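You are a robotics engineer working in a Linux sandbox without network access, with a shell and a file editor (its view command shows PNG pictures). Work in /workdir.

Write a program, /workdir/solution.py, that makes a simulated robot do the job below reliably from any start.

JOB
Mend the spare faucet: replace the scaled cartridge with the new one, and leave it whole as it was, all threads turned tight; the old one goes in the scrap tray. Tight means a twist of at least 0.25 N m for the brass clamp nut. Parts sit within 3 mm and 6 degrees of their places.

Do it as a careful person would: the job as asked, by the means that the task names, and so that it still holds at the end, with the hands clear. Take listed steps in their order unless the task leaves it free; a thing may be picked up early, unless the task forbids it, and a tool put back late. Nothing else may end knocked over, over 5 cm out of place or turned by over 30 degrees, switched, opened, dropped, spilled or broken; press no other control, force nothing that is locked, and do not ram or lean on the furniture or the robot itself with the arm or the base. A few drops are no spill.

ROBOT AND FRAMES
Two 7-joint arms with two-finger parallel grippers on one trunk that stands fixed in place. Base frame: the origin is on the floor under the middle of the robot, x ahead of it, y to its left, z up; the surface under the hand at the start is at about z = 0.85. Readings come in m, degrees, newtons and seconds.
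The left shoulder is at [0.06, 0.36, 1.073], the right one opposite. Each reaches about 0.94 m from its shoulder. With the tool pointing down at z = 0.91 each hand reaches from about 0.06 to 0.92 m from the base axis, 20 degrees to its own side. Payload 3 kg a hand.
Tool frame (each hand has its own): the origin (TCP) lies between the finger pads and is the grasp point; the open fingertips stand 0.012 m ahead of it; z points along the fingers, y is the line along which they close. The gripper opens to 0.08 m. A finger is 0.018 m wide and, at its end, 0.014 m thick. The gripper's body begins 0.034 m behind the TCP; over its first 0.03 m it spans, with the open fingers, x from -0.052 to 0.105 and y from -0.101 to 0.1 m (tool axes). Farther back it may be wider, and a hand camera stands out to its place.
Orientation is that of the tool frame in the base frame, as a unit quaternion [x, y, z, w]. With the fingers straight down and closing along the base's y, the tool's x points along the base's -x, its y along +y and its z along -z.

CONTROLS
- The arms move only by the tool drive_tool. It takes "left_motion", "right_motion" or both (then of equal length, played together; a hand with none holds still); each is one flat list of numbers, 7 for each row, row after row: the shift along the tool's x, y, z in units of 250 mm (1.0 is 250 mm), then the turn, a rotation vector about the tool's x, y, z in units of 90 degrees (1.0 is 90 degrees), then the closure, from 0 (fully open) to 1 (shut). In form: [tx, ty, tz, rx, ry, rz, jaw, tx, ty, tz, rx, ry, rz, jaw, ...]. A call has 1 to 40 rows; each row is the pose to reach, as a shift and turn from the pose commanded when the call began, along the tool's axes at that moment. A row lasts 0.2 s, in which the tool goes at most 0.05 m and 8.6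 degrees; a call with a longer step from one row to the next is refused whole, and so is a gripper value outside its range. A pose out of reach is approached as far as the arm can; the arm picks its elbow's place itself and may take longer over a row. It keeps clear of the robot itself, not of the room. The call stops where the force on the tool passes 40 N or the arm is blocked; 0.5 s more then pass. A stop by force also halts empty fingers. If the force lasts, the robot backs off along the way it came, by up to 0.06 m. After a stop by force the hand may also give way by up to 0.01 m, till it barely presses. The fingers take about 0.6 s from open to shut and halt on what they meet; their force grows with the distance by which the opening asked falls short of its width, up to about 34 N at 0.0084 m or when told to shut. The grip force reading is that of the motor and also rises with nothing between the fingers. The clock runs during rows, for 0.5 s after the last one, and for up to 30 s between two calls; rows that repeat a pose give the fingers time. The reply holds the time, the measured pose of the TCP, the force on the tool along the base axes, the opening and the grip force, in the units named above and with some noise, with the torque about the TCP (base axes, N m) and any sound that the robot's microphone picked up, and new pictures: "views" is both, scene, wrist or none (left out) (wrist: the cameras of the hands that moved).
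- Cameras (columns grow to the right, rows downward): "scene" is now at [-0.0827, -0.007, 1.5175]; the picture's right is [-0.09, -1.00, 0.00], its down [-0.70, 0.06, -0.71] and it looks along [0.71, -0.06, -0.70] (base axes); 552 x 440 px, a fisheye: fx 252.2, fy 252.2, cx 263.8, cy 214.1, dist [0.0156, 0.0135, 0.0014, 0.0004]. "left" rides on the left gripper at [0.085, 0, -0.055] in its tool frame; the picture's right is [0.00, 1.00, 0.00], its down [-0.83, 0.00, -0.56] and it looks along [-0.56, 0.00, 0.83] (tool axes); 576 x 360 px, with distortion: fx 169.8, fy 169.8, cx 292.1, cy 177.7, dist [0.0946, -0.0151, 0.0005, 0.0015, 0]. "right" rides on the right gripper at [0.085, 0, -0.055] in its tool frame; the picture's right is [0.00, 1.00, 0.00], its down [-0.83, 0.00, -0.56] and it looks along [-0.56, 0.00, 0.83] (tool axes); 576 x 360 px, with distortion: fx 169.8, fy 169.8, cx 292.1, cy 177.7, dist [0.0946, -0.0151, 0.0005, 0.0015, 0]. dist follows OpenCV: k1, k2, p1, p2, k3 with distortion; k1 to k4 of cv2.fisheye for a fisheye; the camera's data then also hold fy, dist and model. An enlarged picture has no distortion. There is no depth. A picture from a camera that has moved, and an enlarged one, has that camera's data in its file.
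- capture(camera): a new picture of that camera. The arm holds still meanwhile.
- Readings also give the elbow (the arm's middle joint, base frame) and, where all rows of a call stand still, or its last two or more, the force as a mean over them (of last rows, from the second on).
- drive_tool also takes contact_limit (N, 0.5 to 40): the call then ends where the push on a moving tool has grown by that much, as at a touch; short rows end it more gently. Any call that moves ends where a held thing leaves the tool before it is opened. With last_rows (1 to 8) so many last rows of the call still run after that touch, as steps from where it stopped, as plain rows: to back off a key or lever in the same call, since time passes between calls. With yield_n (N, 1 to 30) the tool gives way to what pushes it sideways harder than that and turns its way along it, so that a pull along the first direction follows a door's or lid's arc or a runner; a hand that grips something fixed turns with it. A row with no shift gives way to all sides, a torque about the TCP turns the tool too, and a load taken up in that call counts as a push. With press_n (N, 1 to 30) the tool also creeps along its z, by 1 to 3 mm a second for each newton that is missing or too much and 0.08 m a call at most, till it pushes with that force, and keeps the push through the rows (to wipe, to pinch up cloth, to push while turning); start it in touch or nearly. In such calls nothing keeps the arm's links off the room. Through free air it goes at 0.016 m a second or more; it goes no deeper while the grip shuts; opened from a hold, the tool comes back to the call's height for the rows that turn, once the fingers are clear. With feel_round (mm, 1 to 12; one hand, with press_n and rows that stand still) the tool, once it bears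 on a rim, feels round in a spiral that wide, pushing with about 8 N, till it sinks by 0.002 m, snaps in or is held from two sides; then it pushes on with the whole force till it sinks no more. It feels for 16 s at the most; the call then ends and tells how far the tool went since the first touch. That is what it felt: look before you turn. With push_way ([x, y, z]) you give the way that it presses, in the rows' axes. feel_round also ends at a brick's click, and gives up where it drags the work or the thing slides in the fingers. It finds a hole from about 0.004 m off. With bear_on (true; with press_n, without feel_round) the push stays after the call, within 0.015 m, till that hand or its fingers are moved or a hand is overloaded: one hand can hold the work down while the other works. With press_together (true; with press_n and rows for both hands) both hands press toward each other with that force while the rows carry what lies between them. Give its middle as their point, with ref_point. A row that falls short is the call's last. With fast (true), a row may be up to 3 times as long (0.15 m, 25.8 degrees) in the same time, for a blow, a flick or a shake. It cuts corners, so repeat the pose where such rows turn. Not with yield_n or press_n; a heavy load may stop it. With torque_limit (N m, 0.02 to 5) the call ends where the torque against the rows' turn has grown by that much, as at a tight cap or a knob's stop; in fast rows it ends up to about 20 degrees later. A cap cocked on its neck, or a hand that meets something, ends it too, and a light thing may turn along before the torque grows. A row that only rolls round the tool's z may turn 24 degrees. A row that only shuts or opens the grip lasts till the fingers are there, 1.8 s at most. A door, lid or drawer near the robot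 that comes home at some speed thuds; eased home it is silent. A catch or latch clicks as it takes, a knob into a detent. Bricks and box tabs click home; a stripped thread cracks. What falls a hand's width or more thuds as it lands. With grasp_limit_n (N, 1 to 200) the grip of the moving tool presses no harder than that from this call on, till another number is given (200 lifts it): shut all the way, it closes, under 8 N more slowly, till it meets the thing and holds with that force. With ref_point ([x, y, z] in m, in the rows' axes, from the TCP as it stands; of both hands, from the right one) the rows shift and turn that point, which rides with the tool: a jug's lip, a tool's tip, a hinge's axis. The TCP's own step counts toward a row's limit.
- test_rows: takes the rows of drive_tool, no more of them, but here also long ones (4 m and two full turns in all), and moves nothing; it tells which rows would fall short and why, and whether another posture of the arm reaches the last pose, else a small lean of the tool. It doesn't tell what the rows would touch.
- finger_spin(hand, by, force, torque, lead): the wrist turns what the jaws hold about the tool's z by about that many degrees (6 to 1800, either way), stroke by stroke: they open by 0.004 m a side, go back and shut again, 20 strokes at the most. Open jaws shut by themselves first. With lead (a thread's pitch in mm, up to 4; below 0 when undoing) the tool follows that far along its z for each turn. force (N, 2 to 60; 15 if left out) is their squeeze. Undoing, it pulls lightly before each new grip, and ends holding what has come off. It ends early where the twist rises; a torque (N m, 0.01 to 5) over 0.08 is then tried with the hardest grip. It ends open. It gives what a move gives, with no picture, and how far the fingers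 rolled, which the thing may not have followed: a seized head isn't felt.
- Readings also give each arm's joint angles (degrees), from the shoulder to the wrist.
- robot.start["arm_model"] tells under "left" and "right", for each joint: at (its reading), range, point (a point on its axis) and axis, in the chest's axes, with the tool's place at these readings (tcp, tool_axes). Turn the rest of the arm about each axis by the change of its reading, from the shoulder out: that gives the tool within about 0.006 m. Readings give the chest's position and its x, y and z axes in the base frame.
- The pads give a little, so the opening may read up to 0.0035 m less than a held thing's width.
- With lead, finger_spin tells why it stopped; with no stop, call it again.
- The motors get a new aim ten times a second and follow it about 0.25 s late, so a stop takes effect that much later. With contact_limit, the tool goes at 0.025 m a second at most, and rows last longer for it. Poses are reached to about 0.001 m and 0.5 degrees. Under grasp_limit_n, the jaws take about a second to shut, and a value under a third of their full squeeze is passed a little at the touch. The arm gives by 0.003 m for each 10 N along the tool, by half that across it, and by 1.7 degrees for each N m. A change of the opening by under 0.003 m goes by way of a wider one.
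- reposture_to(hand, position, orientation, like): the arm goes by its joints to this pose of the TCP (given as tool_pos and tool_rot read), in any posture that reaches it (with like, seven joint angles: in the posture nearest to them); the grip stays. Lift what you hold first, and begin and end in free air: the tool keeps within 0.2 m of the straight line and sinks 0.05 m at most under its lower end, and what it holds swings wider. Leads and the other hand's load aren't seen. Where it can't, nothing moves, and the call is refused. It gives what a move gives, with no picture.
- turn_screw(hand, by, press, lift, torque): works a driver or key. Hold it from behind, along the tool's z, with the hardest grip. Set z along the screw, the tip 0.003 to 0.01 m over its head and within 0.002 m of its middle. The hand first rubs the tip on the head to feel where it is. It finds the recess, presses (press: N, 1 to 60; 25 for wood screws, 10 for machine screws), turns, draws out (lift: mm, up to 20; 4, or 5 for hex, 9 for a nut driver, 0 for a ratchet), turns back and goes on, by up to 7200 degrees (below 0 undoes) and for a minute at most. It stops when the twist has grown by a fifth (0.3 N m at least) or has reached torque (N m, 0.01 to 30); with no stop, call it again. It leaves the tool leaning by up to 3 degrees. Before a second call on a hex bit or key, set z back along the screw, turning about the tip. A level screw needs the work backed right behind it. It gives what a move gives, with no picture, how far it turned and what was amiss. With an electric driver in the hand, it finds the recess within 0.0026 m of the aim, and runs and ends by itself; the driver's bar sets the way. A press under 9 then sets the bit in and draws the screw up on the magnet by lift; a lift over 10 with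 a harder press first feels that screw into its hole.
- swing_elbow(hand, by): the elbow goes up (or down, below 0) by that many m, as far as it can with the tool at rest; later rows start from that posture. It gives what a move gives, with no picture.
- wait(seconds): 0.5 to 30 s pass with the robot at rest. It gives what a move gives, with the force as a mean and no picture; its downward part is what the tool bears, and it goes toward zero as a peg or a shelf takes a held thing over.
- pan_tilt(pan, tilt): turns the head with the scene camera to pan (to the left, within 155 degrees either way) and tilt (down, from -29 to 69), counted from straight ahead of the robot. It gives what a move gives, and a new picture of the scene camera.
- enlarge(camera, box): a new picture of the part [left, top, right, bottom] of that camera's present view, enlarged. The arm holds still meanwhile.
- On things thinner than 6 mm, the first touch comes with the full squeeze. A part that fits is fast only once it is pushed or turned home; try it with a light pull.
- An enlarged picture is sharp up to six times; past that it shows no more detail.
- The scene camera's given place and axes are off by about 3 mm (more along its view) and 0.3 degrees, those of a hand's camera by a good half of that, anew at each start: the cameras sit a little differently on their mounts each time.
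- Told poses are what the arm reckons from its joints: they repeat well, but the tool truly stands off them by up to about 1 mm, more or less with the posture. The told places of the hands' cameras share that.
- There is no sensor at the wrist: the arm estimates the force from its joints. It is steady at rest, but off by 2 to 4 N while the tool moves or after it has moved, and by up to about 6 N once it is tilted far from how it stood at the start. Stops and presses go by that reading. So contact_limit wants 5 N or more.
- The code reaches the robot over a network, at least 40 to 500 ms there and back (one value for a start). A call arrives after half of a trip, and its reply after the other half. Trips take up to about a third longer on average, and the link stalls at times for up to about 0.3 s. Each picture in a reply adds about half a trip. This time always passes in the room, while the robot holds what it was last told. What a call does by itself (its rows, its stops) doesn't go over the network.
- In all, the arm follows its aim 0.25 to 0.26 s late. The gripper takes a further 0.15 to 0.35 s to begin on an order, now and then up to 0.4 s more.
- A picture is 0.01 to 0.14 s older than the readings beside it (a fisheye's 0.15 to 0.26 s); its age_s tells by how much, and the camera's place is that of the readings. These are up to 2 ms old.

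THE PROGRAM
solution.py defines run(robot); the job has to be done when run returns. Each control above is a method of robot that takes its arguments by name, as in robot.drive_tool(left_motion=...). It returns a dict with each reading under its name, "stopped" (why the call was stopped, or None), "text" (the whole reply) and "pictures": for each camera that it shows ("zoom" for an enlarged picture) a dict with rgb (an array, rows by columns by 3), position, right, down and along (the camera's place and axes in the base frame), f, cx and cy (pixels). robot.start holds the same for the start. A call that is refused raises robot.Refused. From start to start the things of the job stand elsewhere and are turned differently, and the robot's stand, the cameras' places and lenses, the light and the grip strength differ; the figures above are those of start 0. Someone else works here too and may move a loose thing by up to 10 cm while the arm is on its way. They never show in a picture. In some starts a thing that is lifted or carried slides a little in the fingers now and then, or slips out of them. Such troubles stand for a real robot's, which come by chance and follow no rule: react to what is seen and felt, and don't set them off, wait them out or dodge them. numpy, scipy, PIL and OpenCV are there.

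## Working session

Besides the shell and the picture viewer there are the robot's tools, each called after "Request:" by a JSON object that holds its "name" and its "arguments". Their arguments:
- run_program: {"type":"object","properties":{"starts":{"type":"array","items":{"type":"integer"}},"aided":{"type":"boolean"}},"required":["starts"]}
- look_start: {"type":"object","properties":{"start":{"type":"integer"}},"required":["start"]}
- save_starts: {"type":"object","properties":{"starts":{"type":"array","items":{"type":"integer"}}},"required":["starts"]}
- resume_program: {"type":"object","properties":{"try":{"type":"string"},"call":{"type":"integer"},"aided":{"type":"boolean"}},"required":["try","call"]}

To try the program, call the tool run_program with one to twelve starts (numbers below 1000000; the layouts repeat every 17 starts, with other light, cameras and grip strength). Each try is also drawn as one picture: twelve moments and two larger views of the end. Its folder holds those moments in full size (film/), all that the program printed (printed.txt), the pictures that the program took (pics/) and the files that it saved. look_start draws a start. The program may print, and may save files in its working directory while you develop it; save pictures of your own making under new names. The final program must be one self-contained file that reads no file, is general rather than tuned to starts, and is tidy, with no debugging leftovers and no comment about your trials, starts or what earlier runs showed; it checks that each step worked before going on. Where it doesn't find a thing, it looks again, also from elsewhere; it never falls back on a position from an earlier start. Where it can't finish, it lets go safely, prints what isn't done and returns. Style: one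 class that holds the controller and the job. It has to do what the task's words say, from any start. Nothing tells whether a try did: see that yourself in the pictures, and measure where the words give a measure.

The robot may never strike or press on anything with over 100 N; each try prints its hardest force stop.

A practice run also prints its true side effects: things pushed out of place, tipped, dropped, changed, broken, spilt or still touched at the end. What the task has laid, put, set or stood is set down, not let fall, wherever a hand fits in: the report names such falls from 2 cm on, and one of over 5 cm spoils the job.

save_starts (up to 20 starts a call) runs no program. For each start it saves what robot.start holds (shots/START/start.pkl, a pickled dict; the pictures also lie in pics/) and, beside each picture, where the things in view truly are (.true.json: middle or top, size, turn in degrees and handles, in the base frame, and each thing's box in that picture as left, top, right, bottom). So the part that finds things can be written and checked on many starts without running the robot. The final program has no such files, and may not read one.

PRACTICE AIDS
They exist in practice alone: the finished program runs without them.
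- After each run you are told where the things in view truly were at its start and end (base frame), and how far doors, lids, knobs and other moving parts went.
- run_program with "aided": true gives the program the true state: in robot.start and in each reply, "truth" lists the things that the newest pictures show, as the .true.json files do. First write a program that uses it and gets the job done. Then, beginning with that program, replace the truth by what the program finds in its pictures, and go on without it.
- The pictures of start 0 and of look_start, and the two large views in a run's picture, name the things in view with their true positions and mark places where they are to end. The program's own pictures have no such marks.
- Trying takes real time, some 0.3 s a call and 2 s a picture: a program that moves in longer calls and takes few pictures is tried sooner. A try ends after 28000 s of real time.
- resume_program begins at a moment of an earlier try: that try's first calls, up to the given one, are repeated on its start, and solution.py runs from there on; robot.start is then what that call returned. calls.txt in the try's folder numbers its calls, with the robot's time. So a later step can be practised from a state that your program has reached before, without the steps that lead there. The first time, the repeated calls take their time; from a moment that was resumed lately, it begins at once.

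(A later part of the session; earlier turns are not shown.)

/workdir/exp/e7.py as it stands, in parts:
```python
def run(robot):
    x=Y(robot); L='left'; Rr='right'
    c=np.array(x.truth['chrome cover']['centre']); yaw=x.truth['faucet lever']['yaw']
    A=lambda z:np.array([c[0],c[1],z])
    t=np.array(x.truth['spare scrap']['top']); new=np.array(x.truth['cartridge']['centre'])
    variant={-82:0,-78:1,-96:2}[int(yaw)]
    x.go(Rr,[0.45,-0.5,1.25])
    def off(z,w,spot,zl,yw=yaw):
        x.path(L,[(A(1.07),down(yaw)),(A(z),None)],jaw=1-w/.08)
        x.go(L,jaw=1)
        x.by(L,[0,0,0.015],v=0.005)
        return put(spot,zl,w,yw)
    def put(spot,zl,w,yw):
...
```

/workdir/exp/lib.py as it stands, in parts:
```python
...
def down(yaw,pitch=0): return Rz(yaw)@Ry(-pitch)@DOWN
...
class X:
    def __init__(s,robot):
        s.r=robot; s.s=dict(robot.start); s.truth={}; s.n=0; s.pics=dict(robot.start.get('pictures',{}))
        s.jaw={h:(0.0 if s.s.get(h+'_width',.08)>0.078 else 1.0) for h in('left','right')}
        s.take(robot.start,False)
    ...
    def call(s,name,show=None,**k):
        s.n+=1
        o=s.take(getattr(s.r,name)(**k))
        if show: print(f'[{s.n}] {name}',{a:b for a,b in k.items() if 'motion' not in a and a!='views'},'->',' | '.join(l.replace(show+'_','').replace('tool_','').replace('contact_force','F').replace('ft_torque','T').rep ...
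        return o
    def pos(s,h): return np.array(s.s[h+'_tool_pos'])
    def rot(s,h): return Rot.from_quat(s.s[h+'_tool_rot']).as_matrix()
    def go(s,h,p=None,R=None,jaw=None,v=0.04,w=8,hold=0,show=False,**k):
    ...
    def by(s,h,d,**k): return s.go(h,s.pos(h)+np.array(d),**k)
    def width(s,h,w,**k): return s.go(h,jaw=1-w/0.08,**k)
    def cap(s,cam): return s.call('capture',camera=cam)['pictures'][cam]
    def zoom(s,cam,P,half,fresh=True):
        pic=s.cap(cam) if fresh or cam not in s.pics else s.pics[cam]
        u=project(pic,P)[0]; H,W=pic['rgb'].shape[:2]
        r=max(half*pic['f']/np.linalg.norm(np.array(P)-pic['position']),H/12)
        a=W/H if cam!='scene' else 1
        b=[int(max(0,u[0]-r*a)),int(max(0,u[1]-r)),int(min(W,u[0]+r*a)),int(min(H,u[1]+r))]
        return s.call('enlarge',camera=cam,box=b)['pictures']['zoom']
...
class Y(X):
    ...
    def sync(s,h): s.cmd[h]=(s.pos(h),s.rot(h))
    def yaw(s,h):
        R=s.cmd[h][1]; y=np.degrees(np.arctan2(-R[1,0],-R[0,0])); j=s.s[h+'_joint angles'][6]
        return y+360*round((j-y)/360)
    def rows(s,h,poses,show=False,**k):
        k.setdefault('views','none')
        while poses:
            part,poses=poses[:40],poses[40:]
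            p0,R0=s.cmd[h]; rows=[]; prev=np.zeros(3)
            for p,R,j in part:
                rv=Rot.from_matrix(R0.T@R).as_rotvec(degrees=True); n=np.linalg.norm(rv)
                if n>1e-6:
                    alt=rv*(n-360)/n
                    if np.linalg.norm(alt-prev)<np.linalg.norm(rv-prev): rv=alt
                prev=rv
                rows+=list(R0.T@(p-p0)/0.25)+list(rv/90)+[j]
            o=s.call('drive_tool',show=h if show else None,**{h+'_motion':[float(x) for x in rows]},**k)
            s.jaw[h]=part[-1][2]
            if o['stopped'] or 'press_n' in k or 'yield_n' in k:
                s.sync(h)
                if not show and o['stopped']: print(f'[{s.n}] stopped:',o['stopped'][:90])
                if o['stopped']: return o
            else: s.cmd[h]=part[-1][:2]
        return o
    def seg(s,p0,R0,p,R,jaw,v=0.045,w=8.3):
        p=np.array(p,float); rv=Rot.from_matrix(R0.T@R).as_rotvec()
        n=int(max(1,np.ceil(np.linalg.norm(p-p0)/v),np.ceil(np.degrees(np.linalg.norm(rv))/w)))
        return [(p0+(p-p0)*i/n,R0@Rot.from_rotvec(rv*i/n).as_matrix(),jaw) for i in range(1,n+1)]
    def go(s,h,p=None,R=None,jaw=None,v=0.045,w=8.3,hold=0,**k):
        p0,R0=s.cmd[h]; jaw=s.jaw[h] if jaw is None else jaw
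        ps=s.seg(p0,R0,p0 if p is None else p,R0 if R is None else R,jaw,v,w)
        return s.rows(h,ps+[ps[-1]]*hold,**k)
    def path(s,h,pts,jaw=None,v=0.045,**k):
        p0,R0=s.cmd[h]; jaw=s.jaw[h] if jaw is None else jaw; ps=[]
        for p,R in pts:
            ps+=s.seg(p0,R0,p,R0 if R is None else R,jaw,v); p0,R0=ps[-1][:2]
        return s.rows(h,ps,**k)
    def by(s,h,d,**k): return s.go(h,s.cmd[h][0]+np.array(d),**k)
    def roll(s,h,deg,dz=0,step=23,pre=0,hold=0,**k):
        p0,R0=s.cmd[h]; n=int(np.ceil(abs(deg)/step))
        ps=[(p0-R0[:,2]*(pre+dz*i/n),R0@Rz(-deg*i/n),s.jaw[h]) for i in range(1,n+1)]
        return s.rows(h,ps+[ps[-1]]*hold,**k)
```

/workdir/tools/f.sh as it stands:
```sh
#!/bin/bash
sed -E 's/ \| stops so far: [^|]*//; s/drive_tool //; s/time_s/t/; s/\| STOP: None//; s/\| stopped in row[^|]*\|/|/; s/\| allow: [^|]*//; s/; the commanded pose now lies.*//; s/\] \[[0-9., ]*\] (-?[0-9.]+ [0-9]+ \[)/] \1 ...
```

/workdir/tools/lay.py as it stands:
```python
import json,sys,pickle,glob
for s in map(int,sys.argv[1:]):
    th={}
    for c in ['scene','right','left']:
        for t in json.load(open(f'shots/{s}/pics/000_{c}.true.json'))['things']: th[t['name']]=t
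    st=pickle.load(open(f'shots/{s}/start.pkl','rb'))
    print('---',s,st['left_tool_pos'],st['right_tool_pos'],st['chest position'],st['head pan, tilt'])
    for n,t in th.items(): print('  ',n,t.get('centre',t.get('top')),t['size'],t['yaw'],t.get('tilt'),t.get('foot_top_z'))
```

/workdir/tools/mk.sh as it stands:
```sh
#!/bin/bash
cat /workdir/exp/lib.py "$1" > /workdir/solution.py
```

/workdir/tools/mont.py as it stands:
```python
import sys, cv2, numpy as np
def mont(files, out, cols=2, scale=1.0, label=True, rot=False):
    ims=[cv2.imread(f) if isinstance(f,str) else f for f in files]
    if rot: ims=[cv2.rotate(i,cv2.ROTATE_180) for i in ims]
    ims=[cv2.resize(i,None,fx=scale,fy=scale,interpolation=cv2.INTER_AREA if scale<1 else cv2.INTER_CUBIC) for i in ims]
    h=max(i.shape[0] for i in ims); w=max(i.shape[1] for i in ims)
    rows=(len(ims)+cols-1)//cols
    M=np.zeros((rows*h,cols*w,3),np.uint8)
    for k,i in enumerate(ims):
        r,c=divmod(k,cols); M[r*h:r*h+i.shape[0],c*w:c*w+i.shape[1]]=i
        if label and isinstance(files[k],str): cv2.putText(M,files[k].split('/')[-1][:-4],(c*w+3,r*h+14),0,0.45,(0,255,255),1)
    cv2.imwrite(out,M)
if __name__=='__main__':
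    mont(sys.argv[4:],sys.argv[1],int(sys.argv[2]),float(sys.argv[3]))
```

```bash
cd /workdir; tools/f.sh runs/011_start3/printed.txt 400 | grep -v -E "scaled|body" | sed -E 's/\| rot: [^|]*//; s/\| F: [^|]*\| mean/| mean/' | cut -c1-290; echo; tools/f.sh runs/011_start6/printed.txt 200 | head -16;  grep -E "^\[(55)\]" runs/011_start14/printed.txt | cut -c250-
```

```text
[6] stopped: stopped in row 5 (left hand): the force on the tool changed by as much as was asked; the c
[13] stopped: stopped in row 5 (left hand): the force on the tool changed by as much as was asked; the c
[19] {} -> t: 41.9 | pos: [0.6576, 0.2117, 0.9774] | F: [3.9, 3.7, -3.7] | T: [-0.05, 0.2, 0.11] | width: 0.0403 | g: 27.8 
[23] {} -> t: 52.1 | pos: [0.6573, 0.2111, 0.9787] | F: [-3.0, 0.4, 1.4] | T: [-0.02, 0.03, 0.14] | width: 0.0407 | g: 27.8 
[27] {} -> t: 62.3 | pos: [0.6573, 0.2109, 0.9795] | F: [-3.5, 1.3, -1.9] | T: [0.07, -0.15, -0.01] | width: 0.041 | g: 27.9 
[31] {} -> t: 72.3 | pos: [0.6574, 0.2106, 0.9817] | F: [1.7, 0.5, -0.3] | T: [-0.12, 0.13, -0.04] | width: 0.0403 | g: 27.3 
[32] {'contact_limit': 8} -> t: 74.5 | pos: [0.6576, 0.2106, 0.9943] | F: [0.6, 0.1, -1.5] | T: [-0.04, 0.01, -0.05] | width: 0.0403 | g: 28.2 
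[36] stopped: stopped in row 5 (left hand): the force on the tool changed by as much as was asked; the c
[43] stopped: stopped in row 5 (left hand): the force on the tool changed by as much as was asked; the c
[50] {} -> t: 111.3 | pos: [0.5239, 0.14, 0.8836] | mean force: [-1.54, 0.0, -0.56] | T: [-0.03, -0.2, 0.07] | width: 0.0241 | g: 28.0 
[54] {'contact_limit': 6} -> t: 118.9 | pos: [0.6581, 0.2111, 0.9978] | F: [-0.6, 1.1, 0.1] | T: [-0.15, -0.02, 0.06] | width: 0.0241 | g: 27.7 | STOP: stopped in row 5 (left hand): the force on the tool changed by as much as was asked
   T cartridge [0.658, 0.21, 0.994] 130.0 0 [0.964, 1.024] {}
[55] {'press_n': 12, 'feel_round': 3} -> t: 125.8 | pos: [0.6551, 0.2124, 0.9807] | mean force: [0.26, 0.68, 6.45] | T: [0.04, 0.0, 0.05] | width: 0.0241 | g: 28.4 | the left tool went since the first touch: [-0.0027, 0.001, 0.0001] | STOP: stopped in row 4 (left hand): it sank and bears a
   T cartridge [0.655, 0.211, 0.977] 131.0 1 [0.947, 1.007] {}
   T cartridge [0.655, 0.211, 0.977] 131.0 0 [0.947, 1.007] {}
[61] {} -> t: 135.5 | pos: [0.4598, 0.0299, 0.8674] | mean force: [-0.49, 0.51, -0.5] | T: [0.04, -0.14, 0.09] | width: 0.0403 | g: 28.2 
[65] {'contact_limit': 6} -> t: 146.6 | pos: [0.6584, 0.2113, 0.999] | F: [-1.4, 1.4, 1.8] | T: [-0.1, -0.13, 0.01] | width: 0.0403 | g: 27.6 | STOP: stopped in row 10 (left hand): the force on the tool changed by as much as was asked
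   T brass clamp nut [0.658, 0.211, 0.996] -22.0 0 [0.982, 1.011] {}
[68] {'torque_limit': 0.3} -> t: 153.7 | pos: [0.6575, 0.2113, 0.9969] | F: [0.2, 0.6, 1.8] | T: [-0.07, -0.03, 0.03] | width: 0.0403 | g: 28.0 
   T brass clamp nut [0.657, 0.21, 0.994] 54.0 0 [0.98, 1.009] {}
[73] {'torque_limit': 0.3} -> t: 167.2 | pos: [0.6552, 0.2132, 0.9957] | F: [-8.8, 6.5, 3.5] | T: [-0.13, 0.2, 0.09] | width: 0.0396 | g: 25.3 
   T brass clamp nut [0.657, 0.212, 0.976] 139.0 0 [0.961, 0.99] {}
[78] {'torque_limit': 0.3} -> t: 180.5 | pos: [0.6589, 0.2119, 0.9947] | F: [2.5, 1.5, 1.2] | T: [0.02, -0.08, 0.12] | width: 0.0407 | g: 28.1 
   T brass clamp nut [0.657, 0.212, 0.975] -146.0 0 [0.96, 0.989] {}
[83] {'torque_limit': 0.3} -> t: 193.5 | pos: [0.6585, 0.2122, 0.9943] | F: [3.3, 0.5, 2.2] | T: [-0.02, 0.06, -0.06] | width: 0.0396 | g: 27.9 
   T brass clamp nut [0.657, 0.212, 0.973] -70.0 0 [0.959, 0.988] {}
[88] {'torque_limit': 0.3} -> t: 207.2 | pos: [0.6583, 0.2129, 0.993] | F: [-2.3, 0.6, 0.4] | T: [0.09, -0.18, -0.04] | width: 0.0407 | g: 27.9 | STOP: stopped in row 22 (left hand): the torque grew by the amount asked; the commanded pose is now the measured one
   T brass clamp nut [0.657, 0.212, 0.972] 46.0 0 [0.958, 0.987] {}
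[90] {} -> t: 209.0 | pos: [0.6583, 0.2129, 0.993] | mean force: [-1.63, -0.36, 0.21] | T: [0.02, -0.19, 0.21] | width: 0.0407 | g: 27.5 
   T brass clamp nut [0.657, 0.212, 0.972] 45.0 0 [0.958, 0.987] {}
[91] {} -> t: 210.4 | pos: [0.6583, 0.2129, 0.993] | mean force: [0.55, 0.43, 1.14] | T: [-0.04, 0.0, 0.33] | width: 0.0407 | g: 28.1 
   T brass clamp nut [0.657, 0.212, 0.972] 44.0 0 [0.958, 0.987] {}
[92] {} -> t: 211.9 | pos: [0.6583, 0.2128, 0.993] | mean force: [0.47, 0.61, 0.81] | T: [0.04, -0.01, 0.17] | width: 0.0407 | g: 27.8 
   T brass clamp nut [0.657, 0.212, 0.972] 43.0 0 [0.958, 0.987] {}
[93] {} -> t: 213.3 | pos: [0.6583, 0.2128, 0.993] | mean force: [-0.57, 0.84, 1.11] | T: [-0.1, -0.04, 0.25] | width: 0.0403 | g: 27.9 
   T brass clamp nut [0.657, 0.212, 0.972] 43.0 0 [0.958, 0.987] {}
   T brass clamp nut [0.657, 0.212, 0.972] 43.0 0 [0.958, 0.987] {}
[99] {} -> t: 222.8 | pos: [0.4393, 0.2489, 0.878] | mean force: [-0.19, -0.37, -1.17] | T: [0.09, -0.13, 0.07] | width: 0.049 | g: 27.7 
[102] {'contact_limit': 6} -> t: 229.1 | pos: [0.6587, 0.2108, 1.0086] | F: [-0.5, 0.9, 0.2] | T: [-0.17, -0.11, 0.09] | width: 0.049 | g: 28.3 | STOP: stopped in row 9 (left hand): the force on the tool changed by as much as was asked
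   T chrome cover [0.658, 0.211, 1.004] -96.0 0 [0.987, 1.022] {}
[104] {} -> t: 231.0 | pos: [0.6588, 0.2108, 1.0086] | mean force: [-0.68, 1.15, 2.91] | T: [-0.17, -0.07, 0.1] | width: 0.049 | g: 27.9 
[105] {} -> t: 232.4 | pos: [0.6588, 0.2108, 1.0086] | mean force: [-0.92, 1.06, 5.01] | T: [-0.11, -0.05, 0.1] | width: 0.049 | g: 28.1 
[106] {} -> t: 233.8 | pos: [0.6588, 0.2108, 1.0085] | mean force: [-1.42, 1.43, 6.65] | T: [-0.15, -0.01, 0.09] | width: 0.049 | g: 28.0 
[107] {} -> t: 235.2 | pos: [0.6588, 0.2107, 1.0085] | mean force: [-1.7, 1.75, 8.49] | T: [-0.17, 0.05, 0.1] | width: 0.049 | g: 28.0 
[108] {} -> t: 236.6 | pos: [0.6589, 0.2107, 1.0085] | mean force: [-1.98, 1.92, 10.47] | T: [-0.14, 0.08, 0.08] | width: 0.049 | g: 27.8 
[109] {} -> t: 238.1 | pos: [0.6589, 0.2107, 1.0085] | mean force: [-2.4, 2.01, 12.3] | T: [-0.14, 0.18, 0.09] | width: 0.049 | g: 28.1 
   T chrome cover [0.662, 0.208, 0.998] -98.0 19 [0.971, 1.026] {}
[114] {} -> t: 247.0 | pos: [0.3699, 0.0592, 0.8705] | mean force: [-0.89, 3.14, 0.69] | T: [-0.3, -0.19, -0.06] | width: 0.0356 | g: 27.6 
[117] {'contact_limit': 6} -> t: 253.2 | pos: [0.6582, 0.2104, 1.04] | F: [2.3, 0.3, 1.7] | T: [0.04, 0.14, 0.02] | width: 0.0356 | g: 28.4 | STOP: stopped in row 5 (left hand): the force on the tool changed by as much as was asked
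   T faucet lever [0.656, 0.18, 1.032] -94.0 8 [1.009, 1.056] {}
[119] {} -> t: 255.1 | pos: [0.6576, 0.2112, 1.0395] | mean force: [0.9, 0.08, 1.53] | T: [0.08, 0.06, 0.07] | width: 0.0356 | g: 28.2 
[120] {} -> t: 256.5 | pos: [0.6575, 0.211, 1.0391] | mean force: [1.36, -0.14, 3.6] | T: [0.09, 0.1, 0.07] | width: 0.0356 | g: 27.9 
[121] {} -> t: 257.9 | pos: [0.6576, 0.2108, 1.039] | mean force: [1.31, 0.04, 6.05] | T: [0.04, 0.09, 0.08] | width: 0.0356 | g: 28.5 
[122] {} -> t: 259.3 | pos: [0.6572, 0.2117, 1.0383] | mean force: [1.04, 0.43, 7.52] | T: [0.02, 0.28, 0.06] | width: 0.0356 | g: 28.0 
[123] {} -> t: 260.7 | pos: [0.6572, 0.2117, 1.0378] | mean force: [1.75, 2.11, 7.18] | T: [-0.04, 0.33, 0.1] | width: 0.0356 | g: 28.4 
[124] {} -> t: 262.1 | pos: [0.657, 0.2113, 1.0368] | mean force: [1.69, 2.32, 6.43] | T: [0.0, 0.34, 0.08] | width: 0.0356 | g: 28.3 
   T faucet lever [0.731, 0.094, 0.863] -104.0 176 [0.843, 0.883] {}
                                                                                                                                                                                                                                                                                                  

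[6] stopped: stopped in row 5 (left hand): the force on the tool changed by as much as was asked; the c
[13] stopped: stopped in row 5 (left hand): the force on the tool changed by as much as was asked; the c
[19] {} -> t: 37.5 | pos: [0.6836, 0.1781, 0.9769] | rot: [-0.676, 0.737, 0.0, -0.001] | F: [-4.5, -4.2, -0.1] | T: [0.15, 0.21, 0.02] | width: 0.0409 | g: 28.1 
[23] {} -> t: 47.2 | pos: [0.6834, 0.1785, 0.9784] | rot: [-0.678, 0.736, 0.0, 0.0] | F: [-2.0, -2.1, -1.1] | T: [-0.07, 0.22, 0.0] | width: 0.0412 | g: 27.5 
[27] {} -> t: 56.8 | pos: [0.6835, 0.1786, 0.9791] | rot: [-0.677, 0.736, -0.001, -0.001] | F: [-4.2, -2.6, -2.1] | T: [0.17, -0.01, -0.01] | width: 0.0401 | g: 27.9 
[31] {} -> t: 66.9 | pos: [0.684, 0.1789, 0.9819] | rot: [-0.678, 0.735, -0.003, -0.002] | F: [-1.4, -0.8, -0.2] | T: [-0.09, -0.13, 0.03] | width: 0.0407 | g: 28.2 
[32] {'contact_limit': 8} -> t: 68.8 | pos: [0.6842, 0.1792, 0.994] | rot: [-0.676, 0.737, -0.003, -0.002] | F: [0.6, -1.9, 0.2] | T: [0.02, 0.14, 0.01] | width: 0.0407 | g: 28.5 
[35] stopped: stopped in row 8 (left hand): the held thing left the tool; the commanded pose is now the 
[49] stopped: stopped in row 8 (left hand): the force on the tool passed its limit at 40 N (the readings
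[50] {} -> t: 98.0 | pos: [0.6041, 0.1406, 0.8885] | rot: [0.122, 0.993, 0.001, -0.002] | F: [0.3, -1.5, 1.2] | mean force: [1.38, -1.64, 1.86] | T: [-0.16, 0.22, 0.11] | width: 0.0 | g: 21.2 
[54] {'contact_limit': 6} -> t: 106.0 | pos: [0.6831, 0.1807, 0.9774] | rot: [0.629, 0.777, 0.0, 0.002] | F: [-0.1, -0.4, 2.9] | T: [-0.04, 0.07, 0.18] | width: 0.0 | g: 21.9 | STOP: stopped in row 15
   T cartridge [0.552, 0.045, 0.88] -61.0 0 [0.85, 0.91] {}
   T scaled cartridge [0.692, -0.01, 0.863] -44.0 90 [0.85, 0.875] {}
[55] {'press_n': 12, 'feel_round': 3} -> t: 112.3 | pos: [0.6798, 0.1831, 0.9776] | rot: [0.628, 0.778, -0.003, 0.003] | F: [0.1, -1.9, 1.0] | mean force: [0.94, -2.15, 9.83] | T: [-0.02, -0.01, 0.11]
   T cartridge [0.552, 0.045, 0.88] -61.0 0 [0.85, 0.91] {}
   T scaled cartridge [0.692, -0.01, 0.863] -44.0 90 [0.85, 0.875] {}
 [150.0, -190.0] | the left tool went since the first touch: [-0.0012, 0.0021, -0.0135] | stops so far: 1, the hardest at 40 N | stopped in row 4 (left hand): it sank and bears again, or is held from two sides; the commanded pose is now the measured one | STOP: stopped in row 4 (left hand): it sank and bears again, or is held from two sides; the commanded pose is now the measured one
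```

```bash
cd /workdir
grep -E "^\[(3[3-9]|4[0-9])\]" runs/011_start6/printed.txt | cut -c1-200; sed -n '33,50p' runs/011_start6/calls.txt | tr '\n' ';'; echo; sed -n '33,50p' runs/011_start14/calls.txt | tr '\n' ';'; ls runs/011_start14/pics | head -20; cat runs/011_start14/pics/0[45]*_left.json
```

```text
[35] stopped: stopped in row 8 (left hand): the held thing left the tool; the commanded pose is now the 
[49] stopped: stopped in row 8 (left hand): the force on the tool passed its limit at 40 N (the readings
33 69.8 s drive_tool;34 72.0 s drive_tool;35 74.0 s drive_tool;36 75.6 s drive_tool;37 76.9 s drive_tool;38 78.3 s drive_tool;39 80.5 s drive_tool;40 81.8 s drive_tool;41 83.2 s drive_tool;42 86.4 s drive_tool;43 88.0 s drive_tool;44 89.0 s drive_tool;45 90.0 s drive_tool;46 93.2 s drive_tool;47 93.4 s capture;48 93.5 s enlarge;49 95.8 s drive_tool;50 98.0 s drive_tool;
33 71.3 s drive_tool;34 73.6 s drive_tool;35 77.3 s drive_tool;36 78.5 s drive_tool;37 79.7 s drive_tool;38 81.3 s drive_tool;39 84.3 s drive_tool;40 86.0 s drive_tool;41 87.3 s drive_tool;42 91.6 s drive_tool;43 93.0 s drive_tool;44 94.2 s drive_tool;45 96.2 s drive_tool;46 98.6 s drive_tool;47 98.7 s capture;48 98.8 s enlarge;49 101.3 s drive_tool;50 102.5 s drive_tool;000_left.json
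000_left.png
000_right.json
000_right.png
000_scene.json
000_scene.png
063_left.json
063_left.png
064_zoom.json
064_zoom.png
070_left.json
070_left.png
074_left.json
074_left.png
077_left.json
077_left.png
086_left.json
086_left.png
090_left.json
090_left.pngcat: 'runs/011_start14/pics/0[45]*_left.json': No such file or directory
```

View /workdir/runs/011_start6/film.png

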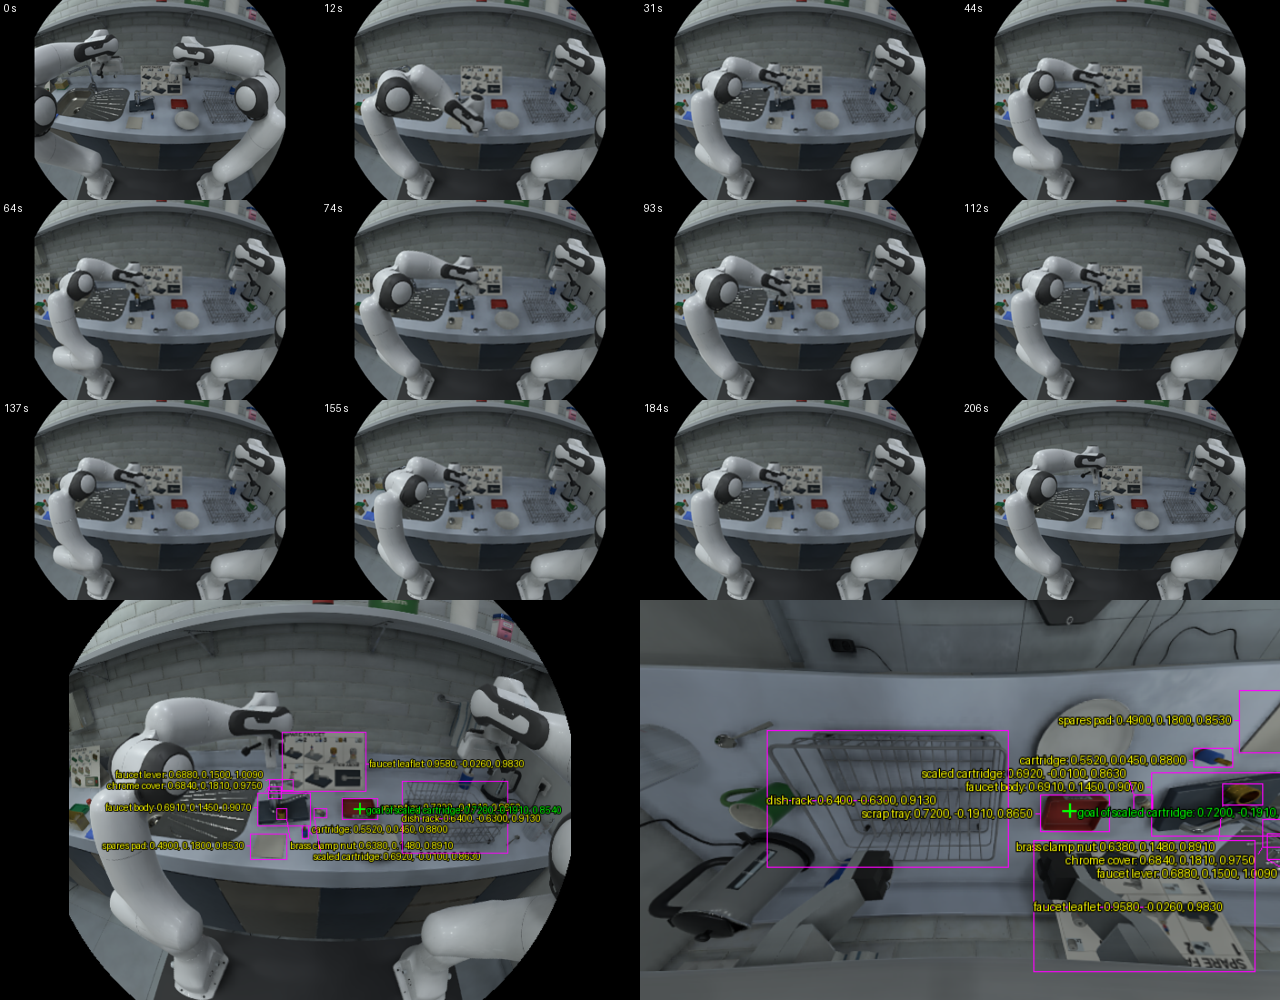

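```bash
cd /workdir; cat runs/011_start14/pics/063_left.json; echo; ls runs/011_start6/pics | sed -n 7,10p; cat runs/011_start6/pics/06*_left.json; echo; python3 tools/mont.py v/a.png 2 1 runs/011_start14/pics/063_left.png runs/011_start14/pics/064_zoom.png runs/011_start3/pics/06*_zoom.png runs/011_start14/pics/070_left.png
```

```text
{"position": [0.3768, 0.0669, 1.0128], "right": [-0.0038, 1.0, 0.003], "down": [0.8244, 0.0015, 0.5659], "along": [0.5659, 0.0047, -0.8244], "f": 169.8, "cx": 292.1, "cy": 177.7, "fy": 169.8, "dist": [0.0946, -0.0151, 0.0005, 0.0015, 0], "model": "radial", "age_s": 0.018}
062_left.json
062_left.png
063_zoom.json
063_zoom.png
{"position": [0.5211, 0.1597, 1.0191], "right": [0.2428, 0.9701, 0.0008], "down": [0.8021, -0.2013, 0.5622], "along": [0.5455, -0.1358, -0.827], "f": 169.8, "cx": 292.1, "cy": 177.7, "fy": 169.8, "dist": [0.0946, -0.0151, 0.0005, 0.0015, 0], "model": "radial", "age_s": 0.055}{"position": [0.6659, 0.264, 1.0588], "right": [0.9783, 0.2073, 0.0019], "down": [0.1699, -0.8068, 0.5658], "along": [0.1188, -0.5533, -0.8245], "f": 169.8, "cx": 292.1, "cy": 177.7, "fy": 169.8, "dist": [0.0946, -0.0151, 0.0005, 0.0015, 0], "model": "radial", "age_s": 0.03}
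```

View /workdir/v/a.png

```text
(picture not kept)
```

```bash
cd /workdir
python3 - <<'E'
s=open('exp/lib.py').read()
s=s.replace("""            else: s.cmd[h]=part[-1][:2]
""","""            else:
                s.cmd[h]=part[-1][:2]
                if np.linalg.norm(s.cmd[h][0]-s.pos(h))>0.004 and np.linalg.norm(o[h+'_contact_force'])<6:
                    print(f'[{s.n}] short by',s.cmd[h][0]-s.pos(h),o['text'].split('\\n')[-2:]); s.sync(h)
""")
s+='''
import pickle
class Z(Y):
    def __init__(s,robot):
        super().__init__(robot); s.rec=[]; s.mount={}
        for h in('left','right'):
            p=s.pics[h]; R=s.rot(h)
            s.mount[h]=(R.T@(p['position']-s.pos(h)),R.T@np.array([p['right'],p['down'],p['along']]).T)
    def cam(s,h):
        p=dict(s.pics[h])
        if h!='scene':
            R=s.rot(h); A=R@s.mount[h][1]
            p.update(position=s.pos(h)+R@s.mount[h][0],right=A[:,0],down=A[:,1],along=A[:,2])
        return p
    def keep(s,label,cam,pic):
        s.rec.append(dict(label=label,cam=cam,pic=pic,truth=dict(s.truth),state={k:v for k,v in s.s.items() if k not in('pictures','truth','text','arm_model')}))
        return pic
    def full(s,label,cam): return s.keep(label,cam,s.cap(cam))
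    def shot(s,label,cam,P,half):
        s.pics[cam]=s.cam(cam)
        return s.keep(label,cam,s.zoom(cam,P,half,False))
    def dump(s): pickle.dump(s.rec,open('rec.pkl','wb'))
'''
open('exp/lib.py','w').write(s)
E
cat > exp/e8.py <<'E'
def run(robot):
    x=Z(robot)
    try: job(x)
    finally: x.dump(); print(' '*2000)
def job(x):
    L='left'; Rr='right'
    x.go(Rr,[0.48,-0.42,1.22],down(60))
    x.go(L,[0.55,0.08,1.2],down(0,-20))
    x.keep('survey','scene',x.call('pan_tilt',pan=3,tilt=45)['pictures']['scene'])
    x.full('survey',L); x.full('survey',Rr)
    x.shot('surveyz','scene',[0.55,0.03,0.85],0.45)
    x.keep('surveyz',L,x.call('enlarge',camera=L,box=[100,20,476,255])['pictures']['zoom'])
    c=np.array(x.truth['chrome cover']['centre']); yaw=x.truth['faucet lever']['yaw']
    A=lambda z:np.array([c[0],c[1],z])
    t=np.array(x.truth['spare scrap']['top']); new=np.array(x.truth['cartridge']['centre'])
    def views(label,zc,zt,more=False):
        x.go(L,A(zt),down(yaw),hold=1,jaw=0); x.shot(label,L,A(zc),0.04)
        if more: x.full(label+'_full',L); x.shot(label+'_wide',L,A(0.95),0.11)
        for yw,dz in ((-200,0),(40,0.03)):
            x.roll(L,yw-x.yaw(L),dz=dz,hold=1); x.shot(label,L,A(zc),0.04)
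            if more: x.shot(label+'_wide',L,A(0.95),0.11)
        x.roll(L,yaw-x.yaw(L))
    cand=[t[:2]+d for d in ([-0.23,0.37],[-0.29,0.22],[-0.18,0.15],[-0.05,0.14],[-0.29,0.13],[-0.18,0.26],[-0.3,0.5])]
    cand=[p for p in cand if np.linalg.norm(p-new[:2])>0.08 and np.linalg.norm(p-[0.06,0.36])<0.76]
    def put(label,zl,w):
        spot=cand.pop(0); d=new[:2]-spot; yw=np.degrees(np.arctan2(d[1],d[0])); yw=(yw+200)%360-200
        if np.linalg.norm(d)>0.14 or yw>80: yw=80 if yw>80 and np.linalg.norm(d)<0.14 else -90
        x.go(L,A(1.05),hold=1); x.shot(label+'_held',L,A(1.04),0.04)
        x.path(L,[([*spot,1.05],None)]); x.roll(L,yw-x.yaw(L)+0.01); x.go(L,[*spot,zl+0.012])
        x.by(L,[0,0,-0.02],contact_limit=5,v=0.003)
        x.width(L,w); x.by(L,[0,0,0.07],hold=1); x.shot(label+'_parked',L,[*spot,0.87],0.045)
        x.go(L,[*spot,1.07]); x.roll(L,yaw-x.yaw(L)+0.01)
    def off(label,z,w,zl):
        x.go(L,A(z),down(yaw),jaw=1-w/.08); x.go(L,jaw=1); x.shot(label+'_gripped',L,A(z),0.04)
        x.by(L,[0,0,0.015],v=0.005); put(label,zl,w)
    x.go(L,[new[0],new[1],1.07],down(0))
    for yw in (0,-100):
        x.roll(L,yw-x.yaw(L)+0.01,hold=1); x.shot('new',L,new,0.05)
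    x.go(L,[new[0],new[1],1.08],down(yaw))
    views('lever',1.005,1.075,True); off('lever',1.012,0.06,0.87)
    views('cover',0.985,1.06); off('cover',0.98,0.075,0.873)
    views('nut',0.98,1.06)
    z=0.976; x.go(L,A(z),down(yaw),jaw=0.3)
    for k in range(7):
        x.roll(L,-205-x.yaw(L),dz=z-x.cmd[L][0][2]); x.go(L,jaw=1)
        o=x.roll(L,290,dz=0.0012,pre=0.0012,show=True); z+=0.0012
        if k>=3:
            if not x.by(L,[0,0,0.012],contact_limit=8,v=0.002,show=True)['stopped']: break
        x.width(L,0.056)
    else: return
    x.by(L,[0,0,0.05]); x.roll(L,yaw-x.yaw(L)); put('nut',0.868,0.06)
    views('old',0.98,1.06); off('old',0.981,0.048,0.884)
    views('seat',0.96,1.04,True)
E
tools/mk.sh exp/e8.py
```

```text
(no output)
```

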